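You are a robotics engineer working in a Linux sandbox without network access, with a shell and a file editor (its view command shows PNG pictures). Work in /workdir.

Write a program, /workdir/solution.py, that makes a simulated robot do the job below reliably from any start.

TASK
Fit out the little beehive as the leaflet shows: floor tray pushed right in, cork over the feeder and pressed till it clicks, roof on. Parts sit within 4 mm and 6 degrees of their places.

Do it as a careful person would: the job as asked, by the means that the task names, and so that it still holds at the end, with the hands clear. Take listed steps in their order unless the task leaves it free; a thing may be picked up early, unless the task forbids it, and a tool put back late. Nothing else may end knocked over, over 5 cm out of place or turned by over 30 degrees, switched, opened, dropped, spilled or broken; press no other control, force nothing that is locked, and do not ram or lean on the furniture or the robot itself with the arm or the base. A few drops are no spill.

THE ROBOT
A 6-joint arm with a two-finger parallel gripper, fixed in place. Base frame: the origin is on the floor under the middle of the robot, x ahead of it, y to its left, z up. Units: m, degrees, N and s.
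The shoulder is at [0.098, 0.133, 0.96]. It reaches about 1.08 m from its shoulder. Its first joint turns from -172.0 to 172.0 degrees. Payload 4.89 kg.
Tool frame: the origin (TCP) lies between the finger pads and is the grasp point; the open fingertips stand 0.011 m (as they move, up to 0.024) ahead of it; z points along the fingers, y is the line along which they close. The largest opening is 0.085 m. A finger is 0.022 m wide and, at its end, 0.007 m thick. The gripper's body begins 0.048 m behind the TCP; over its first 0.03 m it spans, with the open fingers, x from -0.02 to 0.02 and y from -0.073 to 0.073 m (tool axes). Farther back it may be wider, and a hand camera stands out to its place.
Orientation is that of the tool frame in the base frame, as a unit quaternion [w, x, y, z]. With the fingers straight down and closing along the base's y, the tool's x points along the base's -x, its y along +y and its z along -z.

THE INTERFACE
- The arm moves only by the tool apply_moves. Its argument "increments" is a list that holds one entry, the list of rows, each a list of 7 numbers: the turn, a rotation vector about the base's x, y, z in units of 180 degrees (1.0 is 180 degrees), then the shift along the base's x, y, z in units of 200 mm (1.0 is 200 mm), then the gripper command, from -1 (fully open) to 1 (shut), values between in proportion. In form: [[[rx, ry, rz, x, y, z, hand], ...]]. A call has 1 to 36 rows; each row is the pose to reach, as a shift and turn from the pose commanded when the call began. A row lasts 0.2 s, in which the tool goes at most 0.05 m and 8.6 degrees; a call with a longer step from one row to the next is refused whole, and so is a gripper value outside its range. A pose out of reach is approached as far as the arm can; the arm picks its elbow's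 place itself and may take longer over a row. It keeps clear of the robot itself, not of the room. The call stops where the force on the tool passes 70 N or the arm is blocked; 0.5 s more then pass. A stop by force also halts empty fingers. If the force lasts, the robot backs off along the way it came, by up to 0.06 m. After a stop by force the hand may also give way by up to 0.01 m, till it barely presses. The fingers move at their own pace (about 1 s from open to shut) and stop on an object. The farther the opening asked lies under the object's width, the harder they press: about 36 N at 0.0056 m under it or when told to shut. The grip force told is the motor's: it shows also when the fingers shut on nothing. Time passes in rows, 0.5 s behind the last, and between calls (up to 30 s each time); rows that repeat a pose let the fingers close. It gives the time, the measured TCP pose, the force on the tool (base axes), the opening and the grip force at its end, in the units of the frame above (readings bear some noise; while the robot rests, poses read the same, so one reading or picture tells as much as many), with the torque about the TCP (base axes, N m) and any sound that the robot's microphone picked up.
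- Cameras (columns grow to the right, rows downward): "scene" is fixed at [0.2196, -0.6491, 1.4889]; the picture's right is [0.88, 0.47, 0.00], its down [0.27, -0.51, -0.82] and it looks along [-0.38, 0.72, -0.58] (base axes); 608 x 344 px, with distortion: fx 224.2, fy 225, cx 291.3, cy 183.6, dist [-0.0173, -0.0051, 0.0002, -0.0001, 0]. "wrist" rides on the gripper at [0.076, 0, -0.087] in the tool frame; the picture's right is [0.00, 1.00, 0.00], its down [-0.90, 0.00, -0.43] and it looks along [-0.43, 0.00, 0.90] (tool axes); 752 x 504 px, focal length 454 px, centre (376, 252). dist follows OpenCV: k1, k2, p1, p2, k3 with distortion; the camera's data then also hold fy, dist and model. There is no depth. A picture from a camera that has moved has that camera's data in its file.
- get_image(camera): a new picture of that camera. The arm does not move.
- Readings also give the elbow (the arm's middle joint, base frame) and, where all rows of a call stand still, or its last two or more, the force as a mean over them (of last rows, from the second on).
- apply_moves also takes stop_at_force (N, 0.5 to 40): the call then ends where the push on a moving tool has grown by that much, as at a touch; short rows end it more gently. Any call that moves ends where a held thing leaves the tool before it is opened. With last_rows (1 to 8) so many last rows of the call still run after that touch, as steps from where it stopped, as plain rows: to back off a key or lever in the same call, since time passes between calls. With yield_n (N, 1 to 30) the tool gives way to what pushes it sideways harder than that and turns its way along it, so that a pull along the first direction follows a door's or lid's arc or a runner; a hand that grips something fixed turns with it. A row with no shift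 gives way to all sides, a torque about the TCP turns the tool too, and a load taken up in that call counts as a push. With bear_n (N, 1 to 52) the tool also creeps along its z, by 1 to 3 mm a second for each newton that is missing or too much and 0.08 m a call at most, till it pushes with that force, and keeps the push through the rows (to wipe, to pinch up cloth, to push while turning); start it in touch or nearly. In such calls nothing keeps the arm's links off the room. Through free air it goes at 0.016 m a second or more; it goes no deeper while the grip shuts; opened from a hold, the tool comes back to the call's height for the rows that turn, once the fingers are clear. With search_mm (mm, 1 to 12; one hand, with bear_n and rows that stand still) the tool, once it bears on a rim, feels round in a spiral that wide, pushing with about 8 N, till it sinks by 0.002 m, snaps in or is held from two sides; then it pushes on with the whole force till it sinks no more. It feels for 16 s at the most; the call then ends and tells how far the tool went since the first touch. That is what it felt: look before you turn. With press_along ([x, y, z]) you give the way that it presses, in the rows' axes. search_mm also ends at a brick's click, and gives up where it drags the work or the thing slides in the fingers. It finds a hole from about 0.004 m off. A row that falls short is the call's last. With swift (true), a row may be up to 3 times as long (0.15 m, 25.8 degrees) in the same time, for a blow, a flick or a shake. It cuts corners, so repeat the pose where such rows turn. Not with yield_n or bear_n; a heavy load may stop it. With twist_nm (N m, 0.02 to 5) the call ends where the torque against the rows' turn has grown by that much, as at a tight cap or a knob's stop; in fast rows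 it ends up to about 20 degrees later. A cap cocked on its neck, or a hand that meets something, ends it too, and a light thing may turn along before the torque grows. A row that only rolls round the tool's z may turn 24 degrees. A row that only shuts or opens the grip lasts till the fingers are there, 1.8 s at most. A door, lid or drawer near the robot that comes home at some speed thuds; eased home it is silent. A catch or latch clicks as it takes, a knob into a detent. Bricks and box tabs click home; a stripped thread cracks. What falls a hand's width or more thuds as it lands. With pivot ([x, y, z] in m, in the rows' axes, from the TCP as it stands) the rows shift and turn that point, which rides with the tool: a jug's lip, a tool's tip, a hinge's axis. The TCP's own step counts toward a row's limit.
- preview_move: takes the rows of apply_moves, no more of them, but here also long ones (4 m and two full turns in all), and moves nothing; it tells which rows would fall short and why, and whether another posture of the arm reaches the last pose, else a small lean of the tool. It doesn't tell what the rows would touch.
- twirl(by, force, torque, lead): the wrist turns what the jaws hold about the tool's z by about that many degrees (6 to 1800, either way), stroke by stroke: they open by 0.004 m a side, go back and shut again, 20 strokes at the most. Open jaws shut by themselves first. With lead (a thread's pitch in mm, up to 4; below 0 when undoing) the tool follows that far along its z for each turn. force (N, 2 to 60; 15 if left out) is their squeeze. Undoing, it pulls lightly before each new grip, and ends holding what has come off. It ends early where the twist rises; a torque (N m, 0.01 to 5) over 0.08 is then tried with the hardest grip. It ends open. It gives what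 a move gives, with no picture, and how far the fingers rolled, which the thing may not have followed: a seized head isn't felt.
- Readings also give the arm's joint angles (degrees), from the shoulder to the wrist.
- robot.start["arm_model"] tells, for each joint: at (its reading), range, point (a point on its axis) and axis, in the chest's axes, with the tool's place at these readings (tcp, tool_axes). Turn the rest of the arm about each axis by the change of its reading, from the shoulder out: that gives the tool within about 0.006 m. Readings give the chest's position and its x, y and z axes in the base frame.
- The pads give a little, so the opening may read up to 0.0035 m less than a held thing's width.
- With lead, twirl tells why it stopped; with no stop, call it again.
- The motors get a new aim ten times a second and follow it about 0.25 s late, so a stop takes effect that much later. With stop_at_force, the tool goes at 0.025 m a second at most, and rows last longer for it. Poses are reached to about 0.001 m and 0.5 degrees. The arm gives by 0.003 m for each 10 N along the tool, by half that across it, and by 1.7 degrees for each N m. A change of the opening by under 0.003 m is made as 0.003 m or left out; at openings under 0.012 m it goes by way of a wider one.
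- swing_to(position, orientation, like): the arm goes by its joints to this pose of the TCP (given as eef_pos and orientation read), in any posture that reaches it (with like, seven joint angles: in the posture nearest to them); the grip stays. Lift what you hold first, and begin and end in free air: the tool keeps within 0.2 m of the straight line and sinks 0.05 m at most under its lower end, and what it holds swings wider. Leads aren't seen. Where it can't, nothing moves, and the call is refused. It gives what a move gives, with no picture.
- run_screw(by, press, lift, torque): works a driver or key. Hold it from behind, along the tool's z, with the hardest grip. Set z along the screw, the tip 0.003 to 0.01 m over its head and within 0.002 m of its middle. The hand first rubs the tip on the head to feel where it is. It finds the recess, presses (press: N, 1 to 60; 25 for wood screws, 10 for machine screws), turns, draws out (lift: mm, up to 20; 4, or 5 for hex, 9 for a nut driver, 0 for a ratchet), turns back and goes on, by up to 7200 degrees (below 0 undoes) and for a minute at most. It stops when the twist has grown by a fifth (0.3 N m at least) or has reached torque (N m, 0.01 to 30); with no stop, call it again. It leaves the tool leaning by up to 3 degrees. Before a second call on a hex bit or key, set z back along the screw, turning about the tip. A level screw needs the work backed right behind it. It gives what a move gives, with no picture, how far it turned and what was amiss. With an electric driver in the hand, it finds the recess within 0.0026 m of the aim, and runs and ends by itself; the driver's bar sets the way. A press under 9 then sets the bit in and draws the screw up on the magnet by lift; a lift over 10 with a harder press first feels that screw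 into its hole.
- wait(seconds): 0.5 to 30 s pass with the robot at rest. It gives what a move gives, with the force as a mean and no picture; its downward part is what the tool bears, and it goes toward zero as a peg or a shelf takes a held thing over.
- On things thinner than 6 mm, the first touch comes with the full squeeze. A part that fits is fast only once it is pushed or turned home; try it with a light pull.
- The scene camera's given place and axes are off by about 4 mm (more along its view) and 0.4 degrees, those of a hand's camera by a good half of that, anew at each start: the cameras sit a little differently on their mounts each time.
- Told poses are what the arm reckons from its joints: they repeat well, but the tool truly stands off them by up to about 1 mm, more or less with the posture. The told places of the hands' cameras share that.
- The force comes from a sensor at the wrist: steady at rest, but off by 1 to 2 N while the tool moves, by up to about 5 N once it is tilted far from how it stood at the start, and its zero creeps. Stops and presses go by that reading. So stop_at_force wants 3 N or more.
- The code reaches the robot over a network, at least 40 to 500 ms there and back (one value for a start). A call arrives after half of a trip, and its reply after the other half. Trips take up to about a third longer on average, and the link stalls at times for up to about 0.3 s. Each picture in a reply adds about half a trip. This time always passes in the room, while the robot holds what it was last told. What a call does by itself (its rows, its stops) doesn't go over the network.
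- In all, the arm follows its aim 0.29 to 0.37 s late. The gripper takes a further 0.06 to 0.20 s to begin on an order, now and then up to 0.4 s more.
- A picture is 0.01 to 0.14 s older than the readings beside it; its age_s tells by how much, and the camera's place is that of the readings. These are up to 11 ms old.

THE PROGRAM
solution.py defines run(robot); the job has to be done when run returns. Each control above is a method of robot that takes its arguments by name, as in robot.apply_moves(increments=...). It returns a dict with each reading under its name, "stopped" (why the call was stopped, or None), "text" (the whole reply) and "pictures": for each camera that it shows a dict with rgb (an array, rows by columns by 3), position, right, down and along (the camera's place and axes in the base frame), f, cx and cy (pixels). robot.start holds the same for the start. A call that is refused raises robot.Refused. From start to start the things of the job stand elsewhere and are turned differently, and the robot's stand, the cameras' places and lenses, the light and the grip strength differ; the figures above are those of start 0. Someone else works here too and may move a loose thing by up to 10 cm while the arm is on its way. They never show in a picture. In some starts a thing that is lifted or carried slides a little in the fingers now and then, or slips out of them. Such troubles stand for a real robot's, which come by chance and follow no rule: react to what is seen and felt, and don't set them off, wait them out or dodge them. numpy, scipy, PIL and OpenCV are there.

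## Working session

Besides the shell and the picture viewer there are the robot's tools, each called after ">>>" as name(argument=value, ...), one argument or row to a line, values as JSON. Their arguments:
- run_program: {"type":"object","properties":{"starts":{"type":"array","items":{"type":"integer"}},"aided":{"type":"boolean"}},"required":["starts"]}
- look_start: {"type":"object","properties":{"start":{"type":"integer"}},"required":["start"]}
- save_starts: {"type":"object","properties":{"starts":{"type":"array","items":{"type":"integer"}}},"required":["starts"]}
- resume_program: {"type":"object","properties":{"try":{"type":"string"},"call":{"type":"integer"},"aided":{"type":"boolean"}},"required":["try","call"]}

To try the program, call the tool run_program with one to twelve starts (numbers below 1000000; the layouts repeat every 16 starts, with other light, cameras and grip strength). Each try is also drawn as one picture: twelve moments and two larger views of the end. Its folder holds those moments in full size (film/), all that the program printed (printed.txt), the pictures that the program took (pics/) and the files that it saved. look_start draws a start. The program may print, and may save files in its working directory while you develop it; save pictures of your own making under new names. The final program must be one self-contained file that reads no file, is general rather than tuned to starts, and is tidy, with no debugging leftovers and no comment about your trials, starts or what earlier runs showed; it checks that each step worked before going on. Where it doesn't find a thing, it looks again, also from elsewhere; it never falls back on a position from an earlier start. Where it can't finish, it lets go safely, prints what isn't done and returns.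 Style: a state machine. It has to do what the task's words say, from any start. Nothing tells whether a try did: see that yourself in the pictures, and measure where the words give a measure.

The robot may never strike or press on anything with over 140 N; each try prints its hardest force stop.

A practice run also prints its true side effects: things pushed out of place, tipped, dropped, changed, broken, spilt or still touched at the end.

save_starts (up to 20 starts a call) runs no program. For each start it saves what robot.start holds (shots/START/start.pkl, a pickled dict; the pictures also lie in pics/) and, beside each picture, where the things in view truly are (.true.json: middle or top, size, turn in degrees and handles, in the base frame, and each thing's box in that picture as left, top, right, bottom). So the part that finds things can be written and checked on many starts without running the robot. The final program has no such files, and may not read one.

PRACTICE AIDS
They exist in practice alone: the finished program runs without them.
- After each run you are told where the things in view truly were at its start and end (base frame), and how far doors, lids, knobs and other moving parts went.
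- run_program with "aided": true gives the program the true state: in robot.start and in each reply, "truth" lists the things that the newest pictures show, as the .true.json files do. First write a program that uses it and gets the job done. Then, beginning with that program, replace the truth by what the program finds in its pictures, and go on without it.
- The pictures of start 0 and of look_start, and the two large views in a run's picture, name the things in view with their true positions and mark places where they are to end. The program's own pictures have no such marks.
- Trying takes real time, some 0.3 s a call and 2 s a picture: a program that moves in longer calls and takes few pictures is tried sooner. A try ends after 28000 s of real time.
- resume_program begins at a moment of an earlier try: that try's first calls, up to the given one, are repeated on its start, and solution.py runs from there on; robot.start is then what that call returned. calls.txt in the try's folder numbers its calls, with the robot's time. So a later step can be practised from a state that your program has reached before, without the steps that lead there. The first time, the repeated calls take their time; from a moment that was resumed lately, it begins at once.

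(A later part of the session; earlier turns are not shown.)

```bash
cd /workdir; ls; ls dev; wc -l dev/p*.py; cat dev/build.sh; cat dev/tidy.sh; df -h . | tail -1
```

```text
__pycache__
dev
pics
runs
shots
solution.py
start0
tmp
base0.py
build.sh
dbg.py
dimfit.py
drop1.py
drop2.py
drops.py
e1.py
e2.py
e3.py
e4.py
e_body.py
e_flat.py
ed.py
ev.sh
judge.py
lay.py
ld.py
lg.sh
p1_geom.py
p2_parts.py
p3_view.py
p4_arm.py
p5_find.py
p6_things.py
p7_scene.py
p8_skills.py
p9_job.py
planefit.py
rp.py
show.py
state.py
stats.py
surveys.py
tidy.sh
tl.py
tools.py
u.py
   228 dev/p1_geom.py
   123 dev/p2_parts.py
   250 dev/p3_view.py
   188 dev/p4_arm.py
   158 dev/p5_find.py
   258 dev/p6_things.py
   279 dev/p7_scene.py
   463 dev/p8_skills.py
   441 dev/p9_job.py
    44 dev/planefit.py
  2432 total
#!/bin/bash
cd /workdir; cat dev/p[0-9]_*.py "$@" > solution.py; python3 -m py_compile solution.py && wc -l solution.py
#!/bin/bash
cd /workdir; cat dev/p[0-9]_*.py | grep -vE '^\s*note\(' > solution.py; python3 -m py_compile solution.py && wc -l solution.py; grep -n "note(" solution.py
/dev/vda        252G   24G   58G  29% /
```

```bash
cd /workdir; dev/tidy.sh; python3 -m pyflakes solution.py 2>&1 | head; grep -n "note(" dev/p*.py | wc -l; grep -n -B2 -A1 "note(" dev/p*.py | cut -c1-190 | head -150
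```

```text
2362 solution.py
python3.13: No module named pyflakes
26
dev/p4_arm.py-177-            aside = pose(target[:3, 3] + np.r_[signs[:2], 1] * 1.3 * MM, (turn(signs[2:], 0.9) @ target)[:3, :3])
dev/p4_arm.py-178-            self.run([aside, target, target])
dev/p4_arm.py:179:        note("settle", tries, np.abs(error).max(0) * 1000)
dev/p4_arm.py-180-        self.aim = target
--
dev/p7_scene.py-152-        found += [fitted(T, 4) for T in thing.distinct(f.pose @ flip for f in found[:2] for flip in thing.flips)]
dev/p7_scene.py-153-        best = max(found, key=lambda f: f.merit)
dev/p7_scene.py:154:        note("anyhow", thing, *best)
dev/p7_scene.py-155-        if best.merit < 0.5:
dev/p7_scene.py-156-            return None
dev/p7_scene.py-157-        rivals = [f for f in found if f.merit > 0.6 * best.merit and apart(f.pose @ centre, best.pose @ centre)[0] < size / 3]
dev/p7_scene.py:158:        note("proof", *max(rivals, key=lambda f: proof(f, max(r.count for r in rivals) + 1)))
dev/p7_scene.py-159-        return max(rivals, key=lambda f: proof(f, max(r.count for r in rivals) + 1)).pose
--
dev/p8_skills.py-120-        sigmas = sigmas or (5, 5, 5 if len(views) > 1 or thing.shape is GATE else 0.15, 3, 3, 3)
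dev/p8_skills.py-121-        T, match, count = search(views, thing.shape, T, sigmas, self.in_sight(self.arm.tool, thing), pivot)
dev/p8_skills.py:122:        note("refit", thing, T, match, count)
dev/p8_skills.py-123-        if match < 0.36 + 0.22 * np.exp(-count / 300) or count < 20:
--
dev/p8_skills.py-154-            thing.lost = True
dev/p8_skills.py-155-            raise Trouble(f"the {thing.name} can't be made out")
dev/p8_skills.py:156:        note("found", thing, thing.pose)
dev/p8_skills.py-157-
--
dev/p8_skills.py-175-        best, score, points = search([view], thing.shape, was, thing.play * (0.06, 1, 0.06, 1, 0.03, 1), (), pivot, 2)
dev/p8_skills.py-176-        proven = thing.shape is EXCLUDER and np.prod(edge_match([view], EXCLUDER, best, among=EXCLUDER_ENDS)) > 34
dev/p8_skills.py:177:        note("hold", thing, best, score, points, inv(pivot) @ inv(was) @ best @ pivot)
dev/p8_skills.py-178-        guesses = [(0.2, 1, self.hold @ pivot @ shift(z=0.005) @ inv(pivot)), (1, 1, self.hold), (1, 1, inv(self.grasp.pose)),
--
dev/p8_skills.py-185-            merit = match * min(count / max(points, 1), 1) ** 0.8 - 0.04 - 0.04 * np.log1p(oddness / 2)
dev/p8_skills.py-186-            if merit > score and count > 20:
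dev/p8_skills.py:187:                note("slid", thing, match, count, off)
dev/p8_skills.py-188-                best, score, self.taken = T, merit, inv(view.tool) @ T
--
dev/p8_skills.py-230-                return False
dev/p8_skills.py-231-            grasp, back = choice
dev/p8_skills.py:232:            note("grasp", thing, grasp.pose, grasp.cost, back)
dev/p8_skills.py-233-            self.travel(shift(*back) @ thing.pose @ grasp.entry)
--
dev/p8_skills.py-245-        self.arm.settle(near, [(0, 0, 0.03)], 0.7 * MM, (1, 1, 1))
dev/p8_skills.py-246-        _, match, count = search([self.look()], *thing.body, (1.5,) * 6, self.scene.bodies(thing), keep=0)
dev/p8_skills.py:247:        note("near", match, count)
dev/p8_skills.py-248-        if (match > 0.4 or count < 20) and (not self.feel(at, 0.02, 6) or apart(self.arm.tool, at)[0] < 2.5 * MM):
--
dev/p8_skills.py-258-        """Closes the fingers; tells whether they hold the thing, and opens them again if not."""
dev/p8_skills.py-259-        self.arm.open_to(0.0)
dev/p8_skills.py:260:        note("grip", thing, self.arm.opening, self.arm.reply["gripper_force"], self.arm.force)
dev/p8_skills.py-261-        if max(grasp.width - 4.5 * MM, 0.8 * MM) < self.arm.opening < grasp.width + (5 + apart(grasp.entry, grasp.pose)[1] / 3) * MM:
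--
dev/p8_skills.py-281-                options.append((lengths[end, 0] + 10 * grazing + 0.02 * (upright == 0) + 0.05 * (direction[2] < 0.99), way[:end + 1]))
dev/p8_skills.py-282-        way = min(options, key=lambda o: o[0], default=(0, [self.scene.raised(start, start[2, 3] + 0.03)]))[1]
dev/p8_skills.py:283:        note("draw out", inv(shift(*start[:3, 3])) @ shift(*way[-1][:3, 3]))
dev/p8_skills.py-284-        self.go(way, speed=0.025, stop_at_force=25)
--
dev/p8_skills.py-374-        if T is None:
dev/p8_skills.py-375-            raise Trouble(f"the {thing.name} can't be laid down as it is held")
dev/p8_skills.py:376:        note("lay", thing, T, after)
dev/p8_skills.py-377-        self.set_down(T)
--
dev/p8_skills.py-402-        else:
dev/p8_skills.py-403-            raise Trouble(f"the {thing.name} can't be taken")
dev/p8_skills.py:404:        note("drag", thing, length, direction, angle, P)
dev/p8_skills.py-405-        self.travel(shift(z=0.06) @ P)
--
dev/p8_skills.py-408-        self.feel(shift(z=-0.012) @ P, 0.008, 3)
dev/p8_skills.py-409-        self.arm.follow(steps @ self.arm.aim, speed=0.008 if normal[2] < 0.99 else 0.02, spin=12, bear_n=5, press_along=[0, 0, -1])
dev/p8_skills.py:410:        note("dragged", self.arm.force, self.arm.tool)
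dev/p8_skills.py-411-        self.arm.aim = self.arm.tool
--
dev/p8_skills.py-434-        if T is None:
dev/p8_skills.py-435-            raise Trouble(f"the {sheet.name} can't be stood up as it is held")
dev/p8_skills.py:436:        note("lay", sheet, T, goal.pose)
dev/p8_skills.py-437-        self.travel(shift(z=0.025) @ T @ inv(self.hold))
--
dev/p9_job.py-133-        if not self.suits(hive.pose, 0.004):
dev/p9_job.py-134-            H = self.place_for_hive()
dev/p9_job.py:135:            note("hive to", H, hive.pose)
dev/p9_job.py-136-            if not self.pick(hive, hive.grasps, lambda g: self.can_leave(hive, g, H)):
--
dev/p9_job.py-143-            return False
dev/p9_job.py-144-        self.scene.place(hive, calibrate(self.arm.mount, views, [hive.body])[0])
dev/p9_job.py:145:        note("mount", self.arm.mount.error * np.r_[[1000] * 3, [57.3] * 3], hive.pose)
dev/p9_job.py-146-        return self.suits(hive.pose, 0.0)
--
dev/p9_job.py-176-        """Brings what is held to a pose by the hive, and makes sure there of the hive; tells whether the grasp has held."""
dev/p9_job.py-177-        grasp, blind = self.grasp, self.sight_of_hive(self.tool_for(station)) < 45
dev/p9_job.py:178:        note("sight", self.sight_of_hive(self.tool_for(station)))
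dev/p9_job.py-179-        if blind and self.held is not self.tray:
--
dev/p9_job.py-216-            tray.haunts.append(hive.pose @ at_mm(0, 0, -2) @ TRAY_LET_GO)
dev/p9_job.py-217-            self.feel(self.tool_for(aside @ TRAY_LET_GO), 0.02)
dev/p9_job.py:218:            note("tray in", self.offset(TRAY_LET_GO, self.arm.tool @ self.hold))
dev/p9_job.py-219-            inside = self.offset(TRAY_LET_GO, self.arm.tool @ self.hold)[0, 3] > -4 * MM
--
dev/p9_job.py-249-            self.verify(hive, self.views_of(hive, 0.3, 2))
dev/p9_job.py-250-            self.verify(tray, self.views_of(tray, 0.3, 2))
dev/p9_job.py:251:        note("tray home", felt, self.offset(TRAY_HOME, tray.pose))
dev/p9_job.py-252-        if not self.in_slot():
--
dev/p9_job.py-300-            if stopped:
dev/p9_job.py-301-                break
dev/p9_job.py:302:        note("lowered", self.held, self.offset(seat, self.arm.tool @ self.hold))
dev/p9_job.py-303-        return self.offset(seat, self.arm.tool @ self.hold)[2, 3] / MM
--
dev/p9_job.py-336-            seen = self.refit(thing, views, sigmas=(1.5, 1.5, 1.5, 0.5, 0.5, 1))
dev/p9_job.py-337-            off = self.offset(seat, thing.pose)
dev/p9_job.py:338:            note("sits", thing, seen, off)
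dev/p9_job.py-339-            level = apart(off, UPRIGHT)[1] < 4.5 or thing is self.cork
--
dev/p9_job.py-355-        for force in (22, 34):
dev/p9_job.py-356-            self.feel(hive.pose @ at_mm(0, 0, -16) @ P, 0.005, force)
dev/p9_job.py:357:            note("press", force, self.offset(P, self.arm.tool), self.arm.force)
dev/p9_job.py-358-            if self.arm.clicked:
--
dev/p9_job.py-372-            if self.refit(part, views, sigmas=(2, 2, 2, 1, 1, 1)):
dev/p9_job.py-373-                distance, angle = apart(hive.pose @ part.seat, part.pose)
dev/p9_job.py:374:                note("inspect", part, self.offset(part.seat, part.pose))
dev/p9_job.py-375-                if distance > 4 * MM or angle > 6:
--
dev/p9_job.py-426-        state = left[0]
dev/p9_job.py-427-        tries[state] += 1
dev/p9_job.py:428:        note("STATE", state)
dev/p9_job.py-429-        try:
--
dev/p9_job.py-435-        except (Trouble, robot.Refused) as trouble:
dev/p9_job.py-436-            print(f"While trying to {state}: {trouble}.")
dev/p9_job.py:437:            note("TROUBLE", trouble)
dev/p9_job.py-438-            troubled = True
```

>>> run_program(
  starts=[146,147,148,149,150,151,152,153,154,155,156,157],
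  aided=false,
)

```text
start 146: the program ran to its end; ended at 689 s after 335 calls; force stops 0; side effects: none; picture: runs/042_start146/film.png
truly, at the start (base frame, m): hive body middle [0.525, 0.225, 0.813], turned -132.0 degrees; floor tray middle [0.318, 0.373, 0.754], turned -57.0 degrees; entrance gate middle [0.84, -0.233, 0.745], turned 137.0 degrees; queen excluder middle [0.71, -0.056, 0.803], turned -52.0 degrees; feeder middle [0.192, 0.641, 0.792], turned 75.0 degrees; comb frame middle [0.605, 0.078, 0.798], turned -52.0 degrees; comb frame middle [0.631, 0.045, 0.798], turned -52.0 degrees; comb frame middle [0.657, 0.012, 0.798], turned -52.0 degrees; comb frame middle [0.683, -0.021, 0.798], turned -52.0 degrees; crown board middle [0.436, 0.57, 0.751], turned 147.0 degrees; hive roof middle [0.864, 0.104, 0.778], turned -36.0 degrees; cork middle [0.959, -0.121, 0.75], turned -171.0 degrees; frame holder middle [0.658, 0.011, 0.754], turned -52.0 degrees
truly, at the end (base frame, m): hive body middle [0.594, 0.248, 0.813], turned -27.0 degrees; floor tray middle [0.58, 0.272, 0.762], turned -27.0 degrees; entrance gate middle [0.516, 0.212, 0.802], turned -27.0 degrees; hive roof middle [0.602, 0.261, 0.908], turned -28.0 degrees; leaflet middle [0.831, 0.493, 0.873], turned -40.0 degrees
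The hive is fitted out.

start 147: the program ran to its end; ended at 690 s after 312 calls; force stops 0; side effects: none; picture: runs/042_start147/film.png
truly, at the start (base frame, m): hive body middle [0.674, 0.097, 0.813], turned -48.0 degrees; floor tray middle [0.445, 0.264, 0.754], turned 74.0 degrees; entrance gate middle [0.984, -0.328, 0.745], turned -30.0 degrees; queen excluder middle [0.865, -0.196, 0.803], turned -47.0 degrees; feeder middle [0.429, 0.542, 0.792], turned -99.0 degrees; comb frame middle [0.749, -0.071, 0.798], turned -47.0 degrees; comb frame middle [0.778, -0.102, 0.798], turned -47.0 degrees; comb frame middle [0.806, -0.133, 0.798], turned -47.0 degrees; comb frame middle [0.835, -0.164, 0.798], turned -47.0 degrees; crown board middle [0.588, 0.409, 0.751], turned -49.0 degrees; hive roof middle [1.046, -0.009, 0.778], turned 45.0 degrees; cork middle [0.871, -0.3, 0.75], turned 108.0 degrees; leaflet middle [0.949, 0.364, 0.873], turned -56.0 degrees
truly, at the end (base frame, m): hive body middle [0.674, 0.097, 0.813], turned -48.0 degrees; entrance gate middle [0.588, 0.091, 0.802], turned -47.0 degrees; hive roof middle [0.684, 0.106, 0.908], turned 132.0 degrees; frame holder middle [0.808, -0.135, 0.754], turned -47.0 degrees; gate holder middle [0.958, -0.216, 0.753], turned 45.0 degrees
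The hive is fitted out.

start 148: the program ran to its end; ended at 918 s after 439 calls; force stops 0; side effects: none; picture: runs/042_start148/film.png
truly, at the start (base frame, m): hive body middle [0.658, 0.134, 0.813], turned 38.0 degrees; floor tray middle [0.407, 0.249, 0.754], turned -117.0 degrees; entrance gate middle [0.995, -0.172, 0.745], turned 44.0 degrees; queen excluder middle [0.794, -0.183, 0.803], turned -44.0 degrees; feeder middle [0.405, 0.514, 0.792], turned 9.0 degrees; comb frame middle [0.672, -0.065, 0.798], turned -44.0 degrees; comb frame middle [0.702, -0.094, 0.798], turned -44.0 degrees; comb frame middle [0.732, -0.123, 0.798], turned -44.0 degrees; comb frame middle [0.763, -0.152, 0.798], turned -44.0 degrees; crown board middle [0.57, 0.392, 0.751], turned 139.0 degrees; hive roof middle [0.888, 0.006, 0.778], turned -45.0 degrees; cork middle [0.929, -0.293, 0.75], turned 81.0 degrees
truly, at the end (base frame, m): hive body middle [0.672, 0.152, 0.813], turned 54.0 degrees; floor tray middle [0.645, 0.142, 0.762], turned 54.0 degrees; entrance gate middle [0.694, 0.07, 0.802], turned 54.0 degrees; hive roof middle [0.66, 0.161, 0.908], turned -126.0 degrees; leaflet middle [0.861, 0.401, 0.873], turned -49.0 degrees
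While trying to make room round the hive: the fingers missed the hive.
The hive is fitted out.

start 149: the program ran to its end; ended at 716 s after 315 calls; force stops 0; side effects: none; picture: runs/042_start149/film.png
truly, at the start (base frame, m): hive body middle [0.692, 0.184, 0.813], turned -49.0 degrees; floor tray middle [0.448, 0.37, 0.754], turned 130.0 degrees; entrance gate middle [0.965, -0.221, 0.753], turned 35.0 degrees; queen excluder middle [0.888, -0.11, 0.803], turned -44.0 degrees; feeder middle [0.399, 0.609, 0.792], turned 107.0 degrees; comb frame middle [0.766, 0.008, 0.798], turned -44.0 degrees; comb frame middle [0.796, -0.021, 0.798], turned -44.0 degrees; comb frame middle [0.826, -0.05, 0.798], turned -44.0 degrees; comb frame middle [0.856, -0.08, 0.798], turned -44.0 degrees; crown board middle [0.589, 0.491, 0.751], turned -37.0 degrees; hive roof middle [0.979, 0.041, 0.778], turned -45.0 degrees; cork middle [0.858, -0.229, 0.75], turned 95.0 degrees; frame holder middle [0.827, -0.051, 0.754], turned -44.0 degrees
truly, at the end (base frame, m): hive body middle [0.692, 0.183, 0.813], turned -49.0 degrees; entrance gate middle [0.607, 0.18, 0.802], turned -49.0 degrees; hive roof middle [0.703, 0.194, 0.908], turned -49.0 degrees; frame holder middle [0.828, -0.052, 0.754], turned -44.0 degrees
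The hive is fitted out.

start 150: the program ran to its end; ended at 786 s after 357 calls; force stops 0; side effects: none; picture: runs/042_start150/film.png
truly, at the start (base frame, m): hive body middle [0.607, 0.196, 0.813], turned -127.0 degrees; floor tray middle [0.399, 0.319, 0.754], turned 129.0 degrees; entrance gate middle [0.928, -0.134, 0.751], turned 30.0 degrees; queen excluder middle [0.778, -0.098, 0.803], turned -37.0 degrees; feeder middle [0.311, 0.517, 0.792], turned 20.0 degrees; comb frame middle [0.643, 0.005, 0.798], turned -37.0 degrees; comb frame middle [0.676, -0.021, 0.798], turned -37.0 degrees; comb frame middle [0.71, -0.046, 0.798], turned -37.0 degrees; comb frame middle [0.743, -0.071, 0.798], turned -37.0 degrees; crown board middle [0.476, 0.577, 0.751], turned -35.0 degrees; hive roof middle [0.987, -0.011, 0.778], turned 138.0 degrees; cork middle [0.864, -0.277, 0.75], turned 71.0 degrees
truly, at the end (base frame, m): hive body middle [0.653, 0.168, 0.813], turned -37.0 degrees; entrance gate middle [0.57, 0.146, 0.802], turned -37.0 degrees; hive roof middle [0.662, 0.18, 0.908], turned 143.0 degrees; leaflet middle [0.86, 0.452, 0.873], turned -39.0 degrees; frame holder middle [0.712, -0.047, 0.754], turned -37.0 degrees
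The hive is fitted out.

start 151: the program ran to its end; ended at 677 s after 233 calls; force stops 1, the hardest at 77 N; side effects: none; picture: runs/042_start151/film.png
truly, at the start (base frame, m): hive body middle [0.574, 0.202, 0.813], turned 69.0 degrees; floor tray middle [0.309, 0.388, 0.754], turned 98.0 degrees; entrance gate middle [0.836, -0.215, 0.745], turned 54.0 degrees; queen excluder middle [0.774, -0.074, 0.803], turned -45.0 degrees; feeder middle [0.202, 0.518, 0.792], turned 124.0 degrees; comb frame middle [0.654, 0.046, 0.798], turned -45.0 degrees; comb frame middle [0.684, 0.016, 0.798], turned -45.0 degrees; comb frame middle [0.713, -0.013, 0.798], turned -45.0 degrees; comb frame middle [0.743, -0.043, 0.798], turned -45.0 degrees; crown board middle [0.485, 0.499, 0.751], turned -36.0 degrees; hive roof middle [0.855, 0.084, 0.778], turned -44.0 degrees; cork middle [0.943, -0.086, 0.75], turned 158.0 degrees; leaflet middle [0.779, 0.488, 0.873], turned -46.0 degrees; frame holder middle [0.714, -0.014, 0.754], turned -45.0 degrees
truly, at the end (base frame, m): hive body middle [0.363, 0.244, 0.823], turned 107.0 degrees; floor tray middle [0.414, 0.234, 0.807], turned 107.0 degrees; entrance gate middle [0.37, 0.19, 0.889], turned 107.0 degrees; queen excluder middle [0.555, 0.249, 0.742], turned -50.0 degrees; feeder middle [0.202, 0.518, 0.792], turned 124.0 degrees; comb frame middle [0.648, 0.048, 0.798], turned -43.0 degrees; comb frame middle [0.679, 0.02, 0.798], turned -43.0 degrees; comb frame middle [0.71, -0.009, 0.798], turned -43.0 degrees; comb frame middle [0.741, -0.037, 0.798], turned -43.0 degrees; crown board middle [0.48, 0.51, 0.751], turned -37.0 degrees; hive roof middle [0.855, 0.084, 0.778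], turned -44.0 degrees; cork middle [0.943, -0.086, 0.75], turned 158.0 degrees
While trying to put the excluder in: the excluder slipped out of the fingers.
While trying to put the excluder in: the arm was stopped: stopped in row 12: the force on the tool passed its limit at 77 N (the readings are from after the stop); the commanded pose is now the measured one.
While trying to put the excluder in: the excluder can't be taken.
While trying to put the excluder in: the excluder can't be taken.
While trying to put the excluder in: the excluder can't be taken.
While trying to put the excluder in: the excluder can't be taken.
While trying to put the excluder in: the excluder can't be taken.
While trying to put the excluder in: the excluder can't be taken.
While trying to put the excluder in: the excluder can't be taken.
While trying to put the excluder in: the excluder can't be taken.
While trying to put the excluder in: the excluder can't be taken.
While trying to put the excluder in: the excluder can't be taken.
Not done: put the excluder in; put the feeder in; put the frame 1 in; put the frame 2 in; put the frame 3 in; put the frame 4 in; put the crown board in; put the cork in; press the cork till it clicks; put the roof on; check the hive.

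start 152: the program ran to its end; ended at 847 s after 339 calls; force stops 0; side effects: none; picture: runs/042_start152/film.png
truly, at the start (base frame, m): hive body middle [0.512, 0.167, 0.813], turned -130.0 degrees; floor tray middle [0.335, 0.323, 0.754], turned 163.0 degrees; entrance gate middle [0.821, -0.231, 0.751], turned -64.0 degrees; queen excluder middle [0.702, -0.132, 0.803], turned -54.0 degrees; feeder middle [0.214, 0.47, 0.792], turned -51.0 degrees; comb frame middle [0.602, 0.006, 0.798], turned -54.0 degrees; comb frame middle [0.627, -0.028, 0.798], turned -54.0 degrees; comb frame middle [0.651, -0.062, 0.798], turned -54.0 degrees; comb frame middle [0.676, -0.096, 0.798], turned -54.0 degrees; crown board middle [0.48, 0.466, 0.751], turned -40.0 degrees; hive roof middle [0.839, 0.064, 0.778], turned -43.0 degrees; cork middle [0.723, -0.221, 0.75], turned 133.0 degrees; frame holder middle [0.652, -0.063, 0.754], turned -54.0 degrees
truly, at the end (base frame, m): hive body middle [0.573, 0.196, 0.813], turned 65.0 degrees; floor tray middle [0.548, 0.18, 0.762], turned 65.0 degrees; entrance gate middle [0.612, 0.12, 0.802], turned 65.0 degrees; hive roof middle [0.559, 0.202, 0.908], turned -115.0 degrees; leaflet middle [0.793, 0.449, 0.873], turned -44.0 degrees
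The hive is fitted out.

start 153: the program ran to its end; ended at 741 s after 316 calls; force stops 0; side effects: none; picture: runs/042_start153/film.png
truly, at the start (base frame, m): hive body middle [0.673, 0.188, 0.813], turned 74.0 degrees; floor tray middle [0.4, 0.324, 0.754], turned -79.0 degrees; entrance gate middle [1.047, -0.279, 0.745], turned 134.0 degrees; queen excluder middle [0.838, -0.134, 0.803], turned -42.0 degrees; feeder middle [0.392, 0.581, 0.792], turned -102.0 degrees; comb frame middle [0.71, -0.021, 0.798], turned -42.0 degrees; comb frame middle [0.742, -0.049, 0.798], turned -42.0 degrees; comb frame middle [0.773, -0.077, 0.798], turned -42.0 degrees; comb frame middle [0.805, -0.105, 0.798], turned -42.0 degrees; crown board middle [0.63, 0.507, 0.751], turned 52.0 degrees; hive roof middle [0.951, 0.01, 0.778], turned -41.0 degrees; cork middle [0.77, -0.224, 0.75], turned -168.0 degrees; frame holder middle [0.774, -0.078, 0.754], turned -42.0 degrees; gate holder middle [0.923, -0.18, 0.753], turned 45.0 degrees
truly, at the end (base frame, m): hive body middle [0.673, 0.188, 0.813], turned 74.0 degrees; floor tray middle [0.651, 0.169, 0.762], turned 74.0 degrees; hive roof middle [0.659, 0.192, 0.908], turned -106.0 degrees
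The hive is fitted out.

start 154: the program ran to its end; ended at 750 s after 350 calls; force stops 0; side effects: none; picture: runs/042_start154/film.png
truly, at the start (base frame, m): hive body middle [0.664, 0.239, 0.813], turned -148.0 degrees; floor tray middle [0.37, 0.413, 0.754], turned 82.0 degrees; entrance gate middle [0.939, -0.197, 0.745], turned 45.0 degrees; queen excluder middle [0.806, -0.08, 0.803], turned -46.0 degrees; feeder middle [0.198, 0.514, 0.792], turned -97.0 degrees; comb frame middle [0.688, 0.042, 0.798], turned -46.0 degrees; comb frame middle [0.717, 0.012, 0.798], turned -46.0 degrees; comb frame middle [0.746, -0.018, 0.798], turned -46.0 degrees; comb frame middle [0.776, -0.048, 0.798], turned -46.0 degrees; crown board middle [0.552, 0.514, 0.751], turned -49.0 degrees; hive roof middle [1.028, 0.071, 0.778], turned -117.0 degrees; cork middle [0.859, -0.144, 0.75], turned 111.0 degrees
truly, at the end (base frame, m): hive body middle [0.675, 0.207, 0.813], turned -28.0 degrees; entrance gate middle [0.596, 0.174, 0.802], turned -28.0 degrees; hive roof middle [0.683, 0.221, 0.908], turned -28.0 degrees; leaflet middle [0.889, 0.467, 0.873], turned -51.0 degrees
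While trying to put the gate in: the fingers missed the gate.
The hive is fitted out.

start 155: the program ran to its end; ended at 814 s after 366 calls; force stops 0; side effects: none; picture: runs/042_start155/film.png
truly, at the start (base frame, m): hive body middle [0.59, 0.199, 0.813], turned 54.0 degrees; floor tray middle [0.309, 0.296, 0.754], turned -41.0 degrees; entrance gate middle [0.885, -0.299, 0.745], turned -120.0 degrees; queen excluder middle [0.774, -0.145, 0.803], turned -45.0 degrees; feeder middle [0.225, 0.548, 0.792], turned -46.0 degrees; comb frame middle [0.654, -0.025, 0.798], turned -45.0 degrees; comb frame middle [0.684, -0.054, 0.798], turned -45.0 degrees; comb frame middle [0.713, -0.084, 0.798], turned -45.0 degrees; comb frame middle [0.743, -0.114, 0.798], turned -45.0 degrees; crown board middle [0.437, 0.557, 0.751], turned 130.0 degrees; hive roof middle [0.837, 0.048, 0.778], turned -43.0 degrees; cork middle [0.684, -0.209, 0.75], turned 163.0 degrees; frame holder middle [0.714, -0.085, 0.754], turned -45.0 degrees
truly, at the end (base frame, m): hive body middle [0.594, 0.195, 0.813], turned 69.0 degrees; floor tray middle [0.571, 0.178, 0.762], turned 69.0 degrees; entrance gate middle [0.638, 0.122, 0.802], turned 70.0 degrees; hive roof middle [0.58, 0.2, 0.908], turned -111.0 degrees; frame holder middle [0.714, -0.085, 0.754], turned -45.0 degrees
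While trying to put the roof on: the fingers missed the roof.
The hive is fitted out.

start 156: the program ran to its end; ended at 727 s after 321 calls; force stops 0; side effects: none; picture: runs/042_start156/film.png
truly, at the start (base frame, m): hive body middle [0.58, 0.307, 0.813], turned -43.0 degrees; floor tray middle [0.393, 0.511, 0.754], turned -36.0 degrees; entrance gate middle [0.674, 0.025, 0.745], turned -62.0 degrees; queen excluder middle [0.81, 0.032, 0.803], turned -45.0 degrees; feeder middle [0.314, 0.706, 0.792], turned -21.0 degrees; comb frame middle [0.689, 0.152, 0.798], turned -45.0 degrees; comb frame middle [0.719, 0.122, 0.798], turned -45.0 degrees; comb frame middle [0.749, 0.093, 0.798], turned -45.0 degrees; comb frame middle [0.779, 0.063, 0.798], turned -45.0 degrees; crown board middle [0.51, 0.617, 0.751], turned -40.0 degrees; hive roof middle [0.919, 0.209, 0.778], turned -49.0 degrees; cork middle [0.928, -0.121, 0.75], turned -112.0 degrees; frame holder middle [0.75, 0.092, 0.754], turned -45.0 degrees; gate holder middle [0.887, -0.004, 0.753], turned 45.0 degrees
truly, at the end (base frame, m): hive body middle [0.589, 0.309, 0.813], turned -43.0 degrees; floor tray middle [0.582, 0.337, 0.762], turned -43.0 degrees; entrance gate middle [0.505, 0.296, 0.802], turned -42.0 degrees; hive roof middle [0.599, 0.321, 0.908], turned -43.0 degrees; frame holder middle [0.75, 0.091, 0.754], turned -45.0 degrees; gate holder middle [0.887, -0.004, 0.753], turned 45.0 degrees
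The hive is fitted out.

start 157: the program ran to its end; ended at 706 s after 251 calls; force stops 0; side effects: none; picture: runs/042_start157/film.png
truly, at the start (base frame, m): hive body middle [0.557, 0.288, 0.813], turned 65.0 degrees; floor tray middle [0.342, 0.45, 0.754], turned -51.0 degrees; entrance gate middle [0.613, -0.063, 0.745], turned 10.0 degrees; queen excluder middle [0.739, -0.039, 0.803], turned -45.0 degrees; feeder middle [0.241, 0.351, 0.792], turned 56.0 degrees; comb frame middle [0.619, 0.081, 0.798], turned -45.0 degrees; comb frame middle [0.648, 0.052, 0.798], turned -45.0 degrees; comb frame middle [0.678, 0.022, 0.798], turned -45.0 degrees; comb frame middle [0.708, -0.008, 0.798], turned -45.0 degrees; crown board middle [0.44, 0.66, 0.751], turned -53.0 degrees; hive roof middle [0.923, 0.043, 0.778], turned -55.0 degrees; cork middle [0.862, -0.132, 0.75], turned 45.0 degrees; frame holder middle [0.679, 0.021, 0.754], turned -45.0 degrees; leaflet middle [0.778, 0.48, 0.873], turned -46.0 degrees
truly, at the end (base frame, m): hive body middle [0.555, 0.317, 0.813], turned 80.0 degrees; floor tray middle [0.536, 0.295, 0.762], turned 80.0 degrees; queen excluder middle [0.757, 0.231, 0.742], turned -117.0 degrees; feeder middle [0.241, 0.351, 0.792], turned 56.0 degrees; comb frame middle [0.619, 0.081, 0.798], turned -45.0 degrees; comb frame middle [0.649, 0.051, 0.798], turned -45.0 degrees; comb frame middle [0.678, 0.022, 0.798], turned -45.0 degrees; comb frame middle [0.708, -0.008, 0.798], turned -45.0 degrees; crown board middle [0.44, 0.66, 0.751], turned -53.0 degrees; hive roof middle [0.923, 0.043, 0.778], turned -55.0 degrees; cork middle [0.862, -0.132, 0.75], turned 45.0 degrees; leaflet middle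 [0.778, 0.48, 0.873], turned -46.0 degrees
While trying to put the excluder in: the excluder slipped out of the fingers.
While trying to put the excluder in: the excluder slipped out of the fingers.
While trying to put the excluder in: the excluder can't be taken.
While trying to put the excluder in: the excluder can't be taken.
While trying to put the excluder in: the excluder can't be taken.
While trying to put the excluder in: the excluder can't be taken.
While trying to put the excluder in: the excluder can't be taken.
While trying to put the excluder in: the excluder can't be taken.
While trying to put the excluder in: the excluder can't be taken.
While trying to put the excluder in: the excluder can't be taken.
While trying to put the excluder in: the excluder can't be taken.
While trying to put the excluder in: the excluder can't be taken.
Not done: put the excluder in; put the feeder in; put the frame 1 in; put the frame 2 in; put the frame 3 in; put the frame 4 in; put the crown board in; put the cork in; press the cork till it clicks; put the roof on; check the hive.
```

View /workdir/runs/042_start151/film.png

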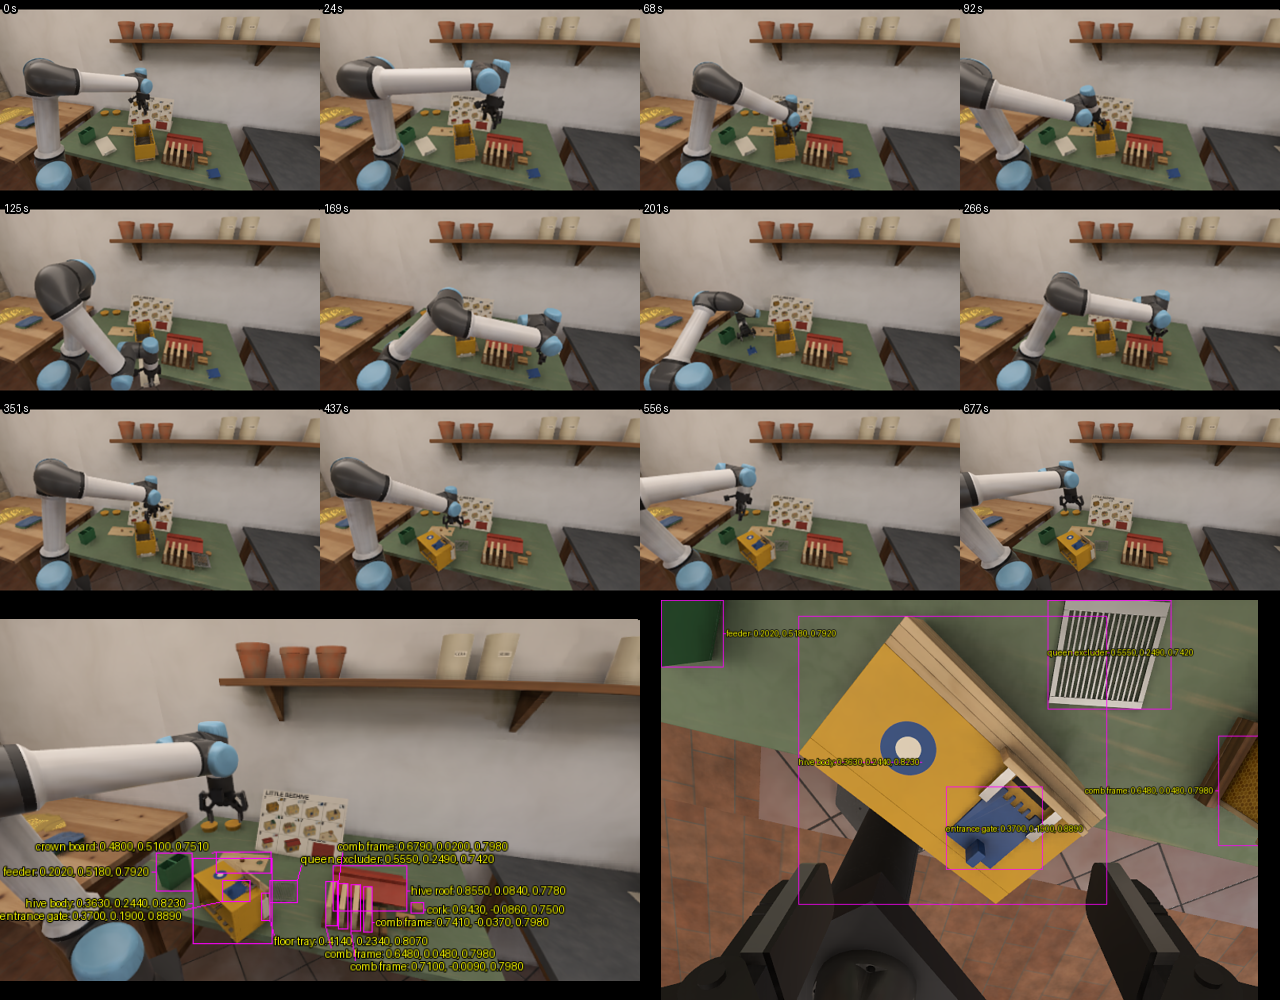

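View /workdir/runs/042_start157/film.png

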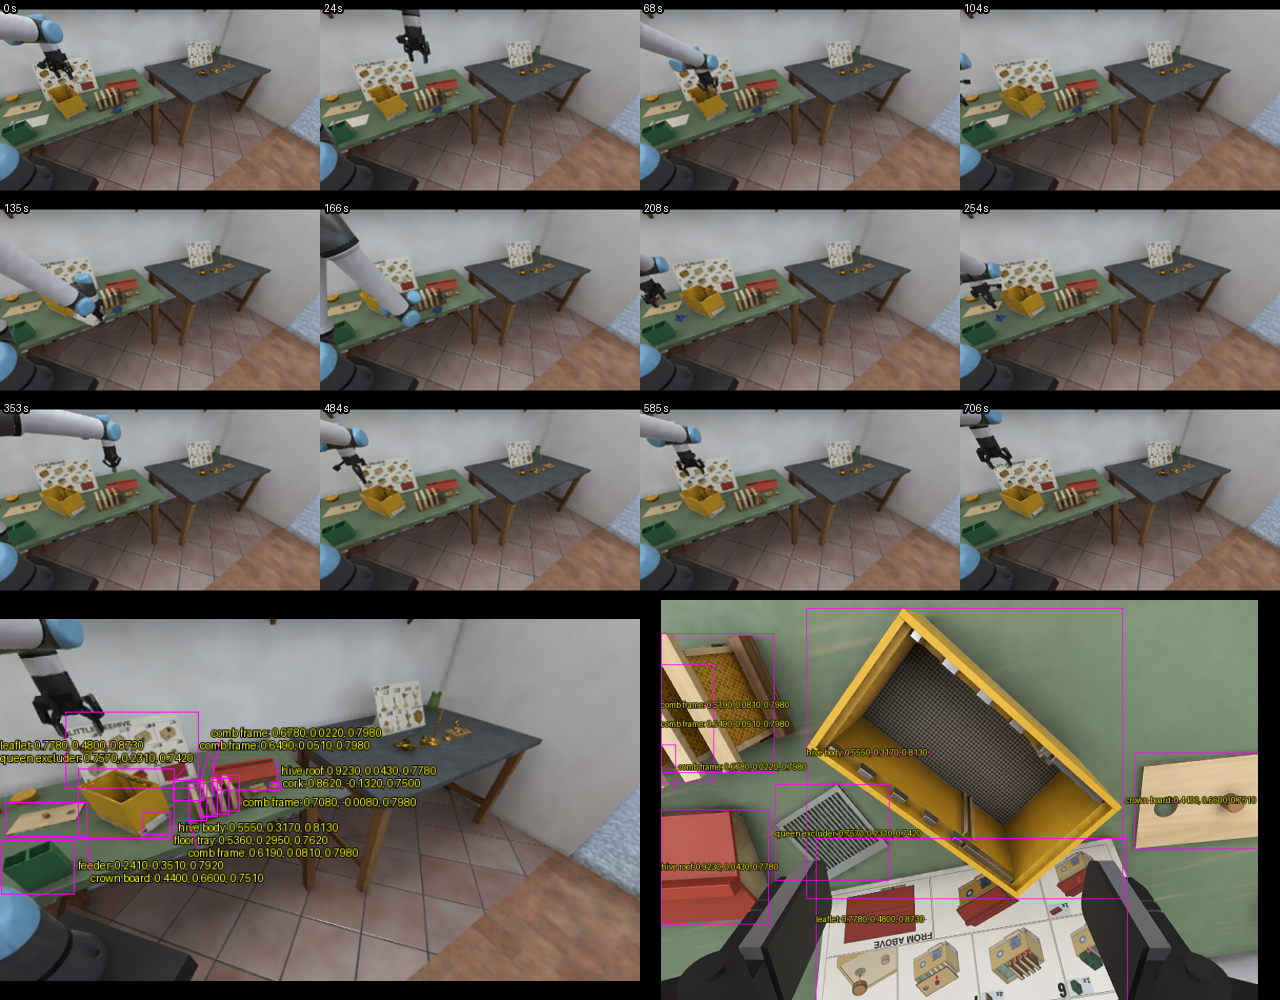

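```bash
cd /workdir; cp solution.py tmp/tidy_042.py; ls runs/042_start151; sed -n 95,175p runs/042_start151/calls.txt | cut -c1-160
```

```text
calls.txt
film
film.png
pics
printed.txt
solution.py
95 236.9 s get_image
96 238.6 s apply_moves
97 239.9 s apply_moves
98 241.3 s apply_moves
99 242.6 s apply_moves
100 244.0 s apply_moves
101 248.2 s apply_moves
102 250.2 s apply_moves
103 250.3 s get_image
104 251.9 s apply_moves
105 256.7 s apply_moves
106 258.5 s apply_moves
107 260.9 s apply_moves
108 261.0 s get_image
109 265.9 s apply_moves
110 267.0 s apply_moves
111 267.1 s get_image
112 269.3 s apply_moves
113 269.4 s get_image
114 272.1 s apply_moves
115 273.6 s apply_moves
116 276.4 s apply_moves
117 276.5 s get_image
118 279.1 s apply_moves
119 282.8 s apply_moves
120 284.7 s apply_moves
121 286.9 s apply_moves
122 287.0 s get_image
123 290.6 s apply_moves
124 290.8 s get_image
125 296.8 s apply_moves
126 296.9 s get_image
127 300.6 s apply_moves
128 300.7 s get_image
129 317.4 s apply_moves
130 317.5 s get_image
131 321.3 s apply_moves
132 321.4 s get_image
133 327.5 s apply_moves
134 327.6 s get_image
135 351.4 s apply_moves
136 351.7 s get_image
137 356.1 s apply_moves
138 356.2 s get_image
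139 362.8 s apply_moves
140 364.7 s apply_moves
141 364.8 s get_image
142 366.9 s apply_moves
143 367.0 s get_image
144 369.7 s apply_moves
145 371.2 s apply_moves
146 373.4 s apply_moves
147 373.5 s get_image
148 383.9 s apply_moves
149 385.0 s apply_moves
150 386.6 s apply_moves
151 388.2 s apply_moves
152 391.2 s apply_moves
153 395.2 s apply_moves
154 397.8 s apply_moves
155 399.7 s apply_moves
156 399.9 s get_image
157 403.5 s apply_moves
158 403.6 s get_image
159 409.6 s apply_moves
160 409.8 s get_image
161 413.4 s apply_moves
162 413.5 s get_image
163 431.4 s apply_moves
164 431.5 s get_image
165 437.0 s apply_moves
166 437.1 s get_image
167 441.8 s apply_moves
168 441.9 s get_image
169 468.8 s apply_moves
170 469.0 s get_image
171 472.6 s apply_moves
172 472.7 s get_image
173 476.0 s apply_moves
174 476.1 s get_image
175 479.7 s apply_moves
```

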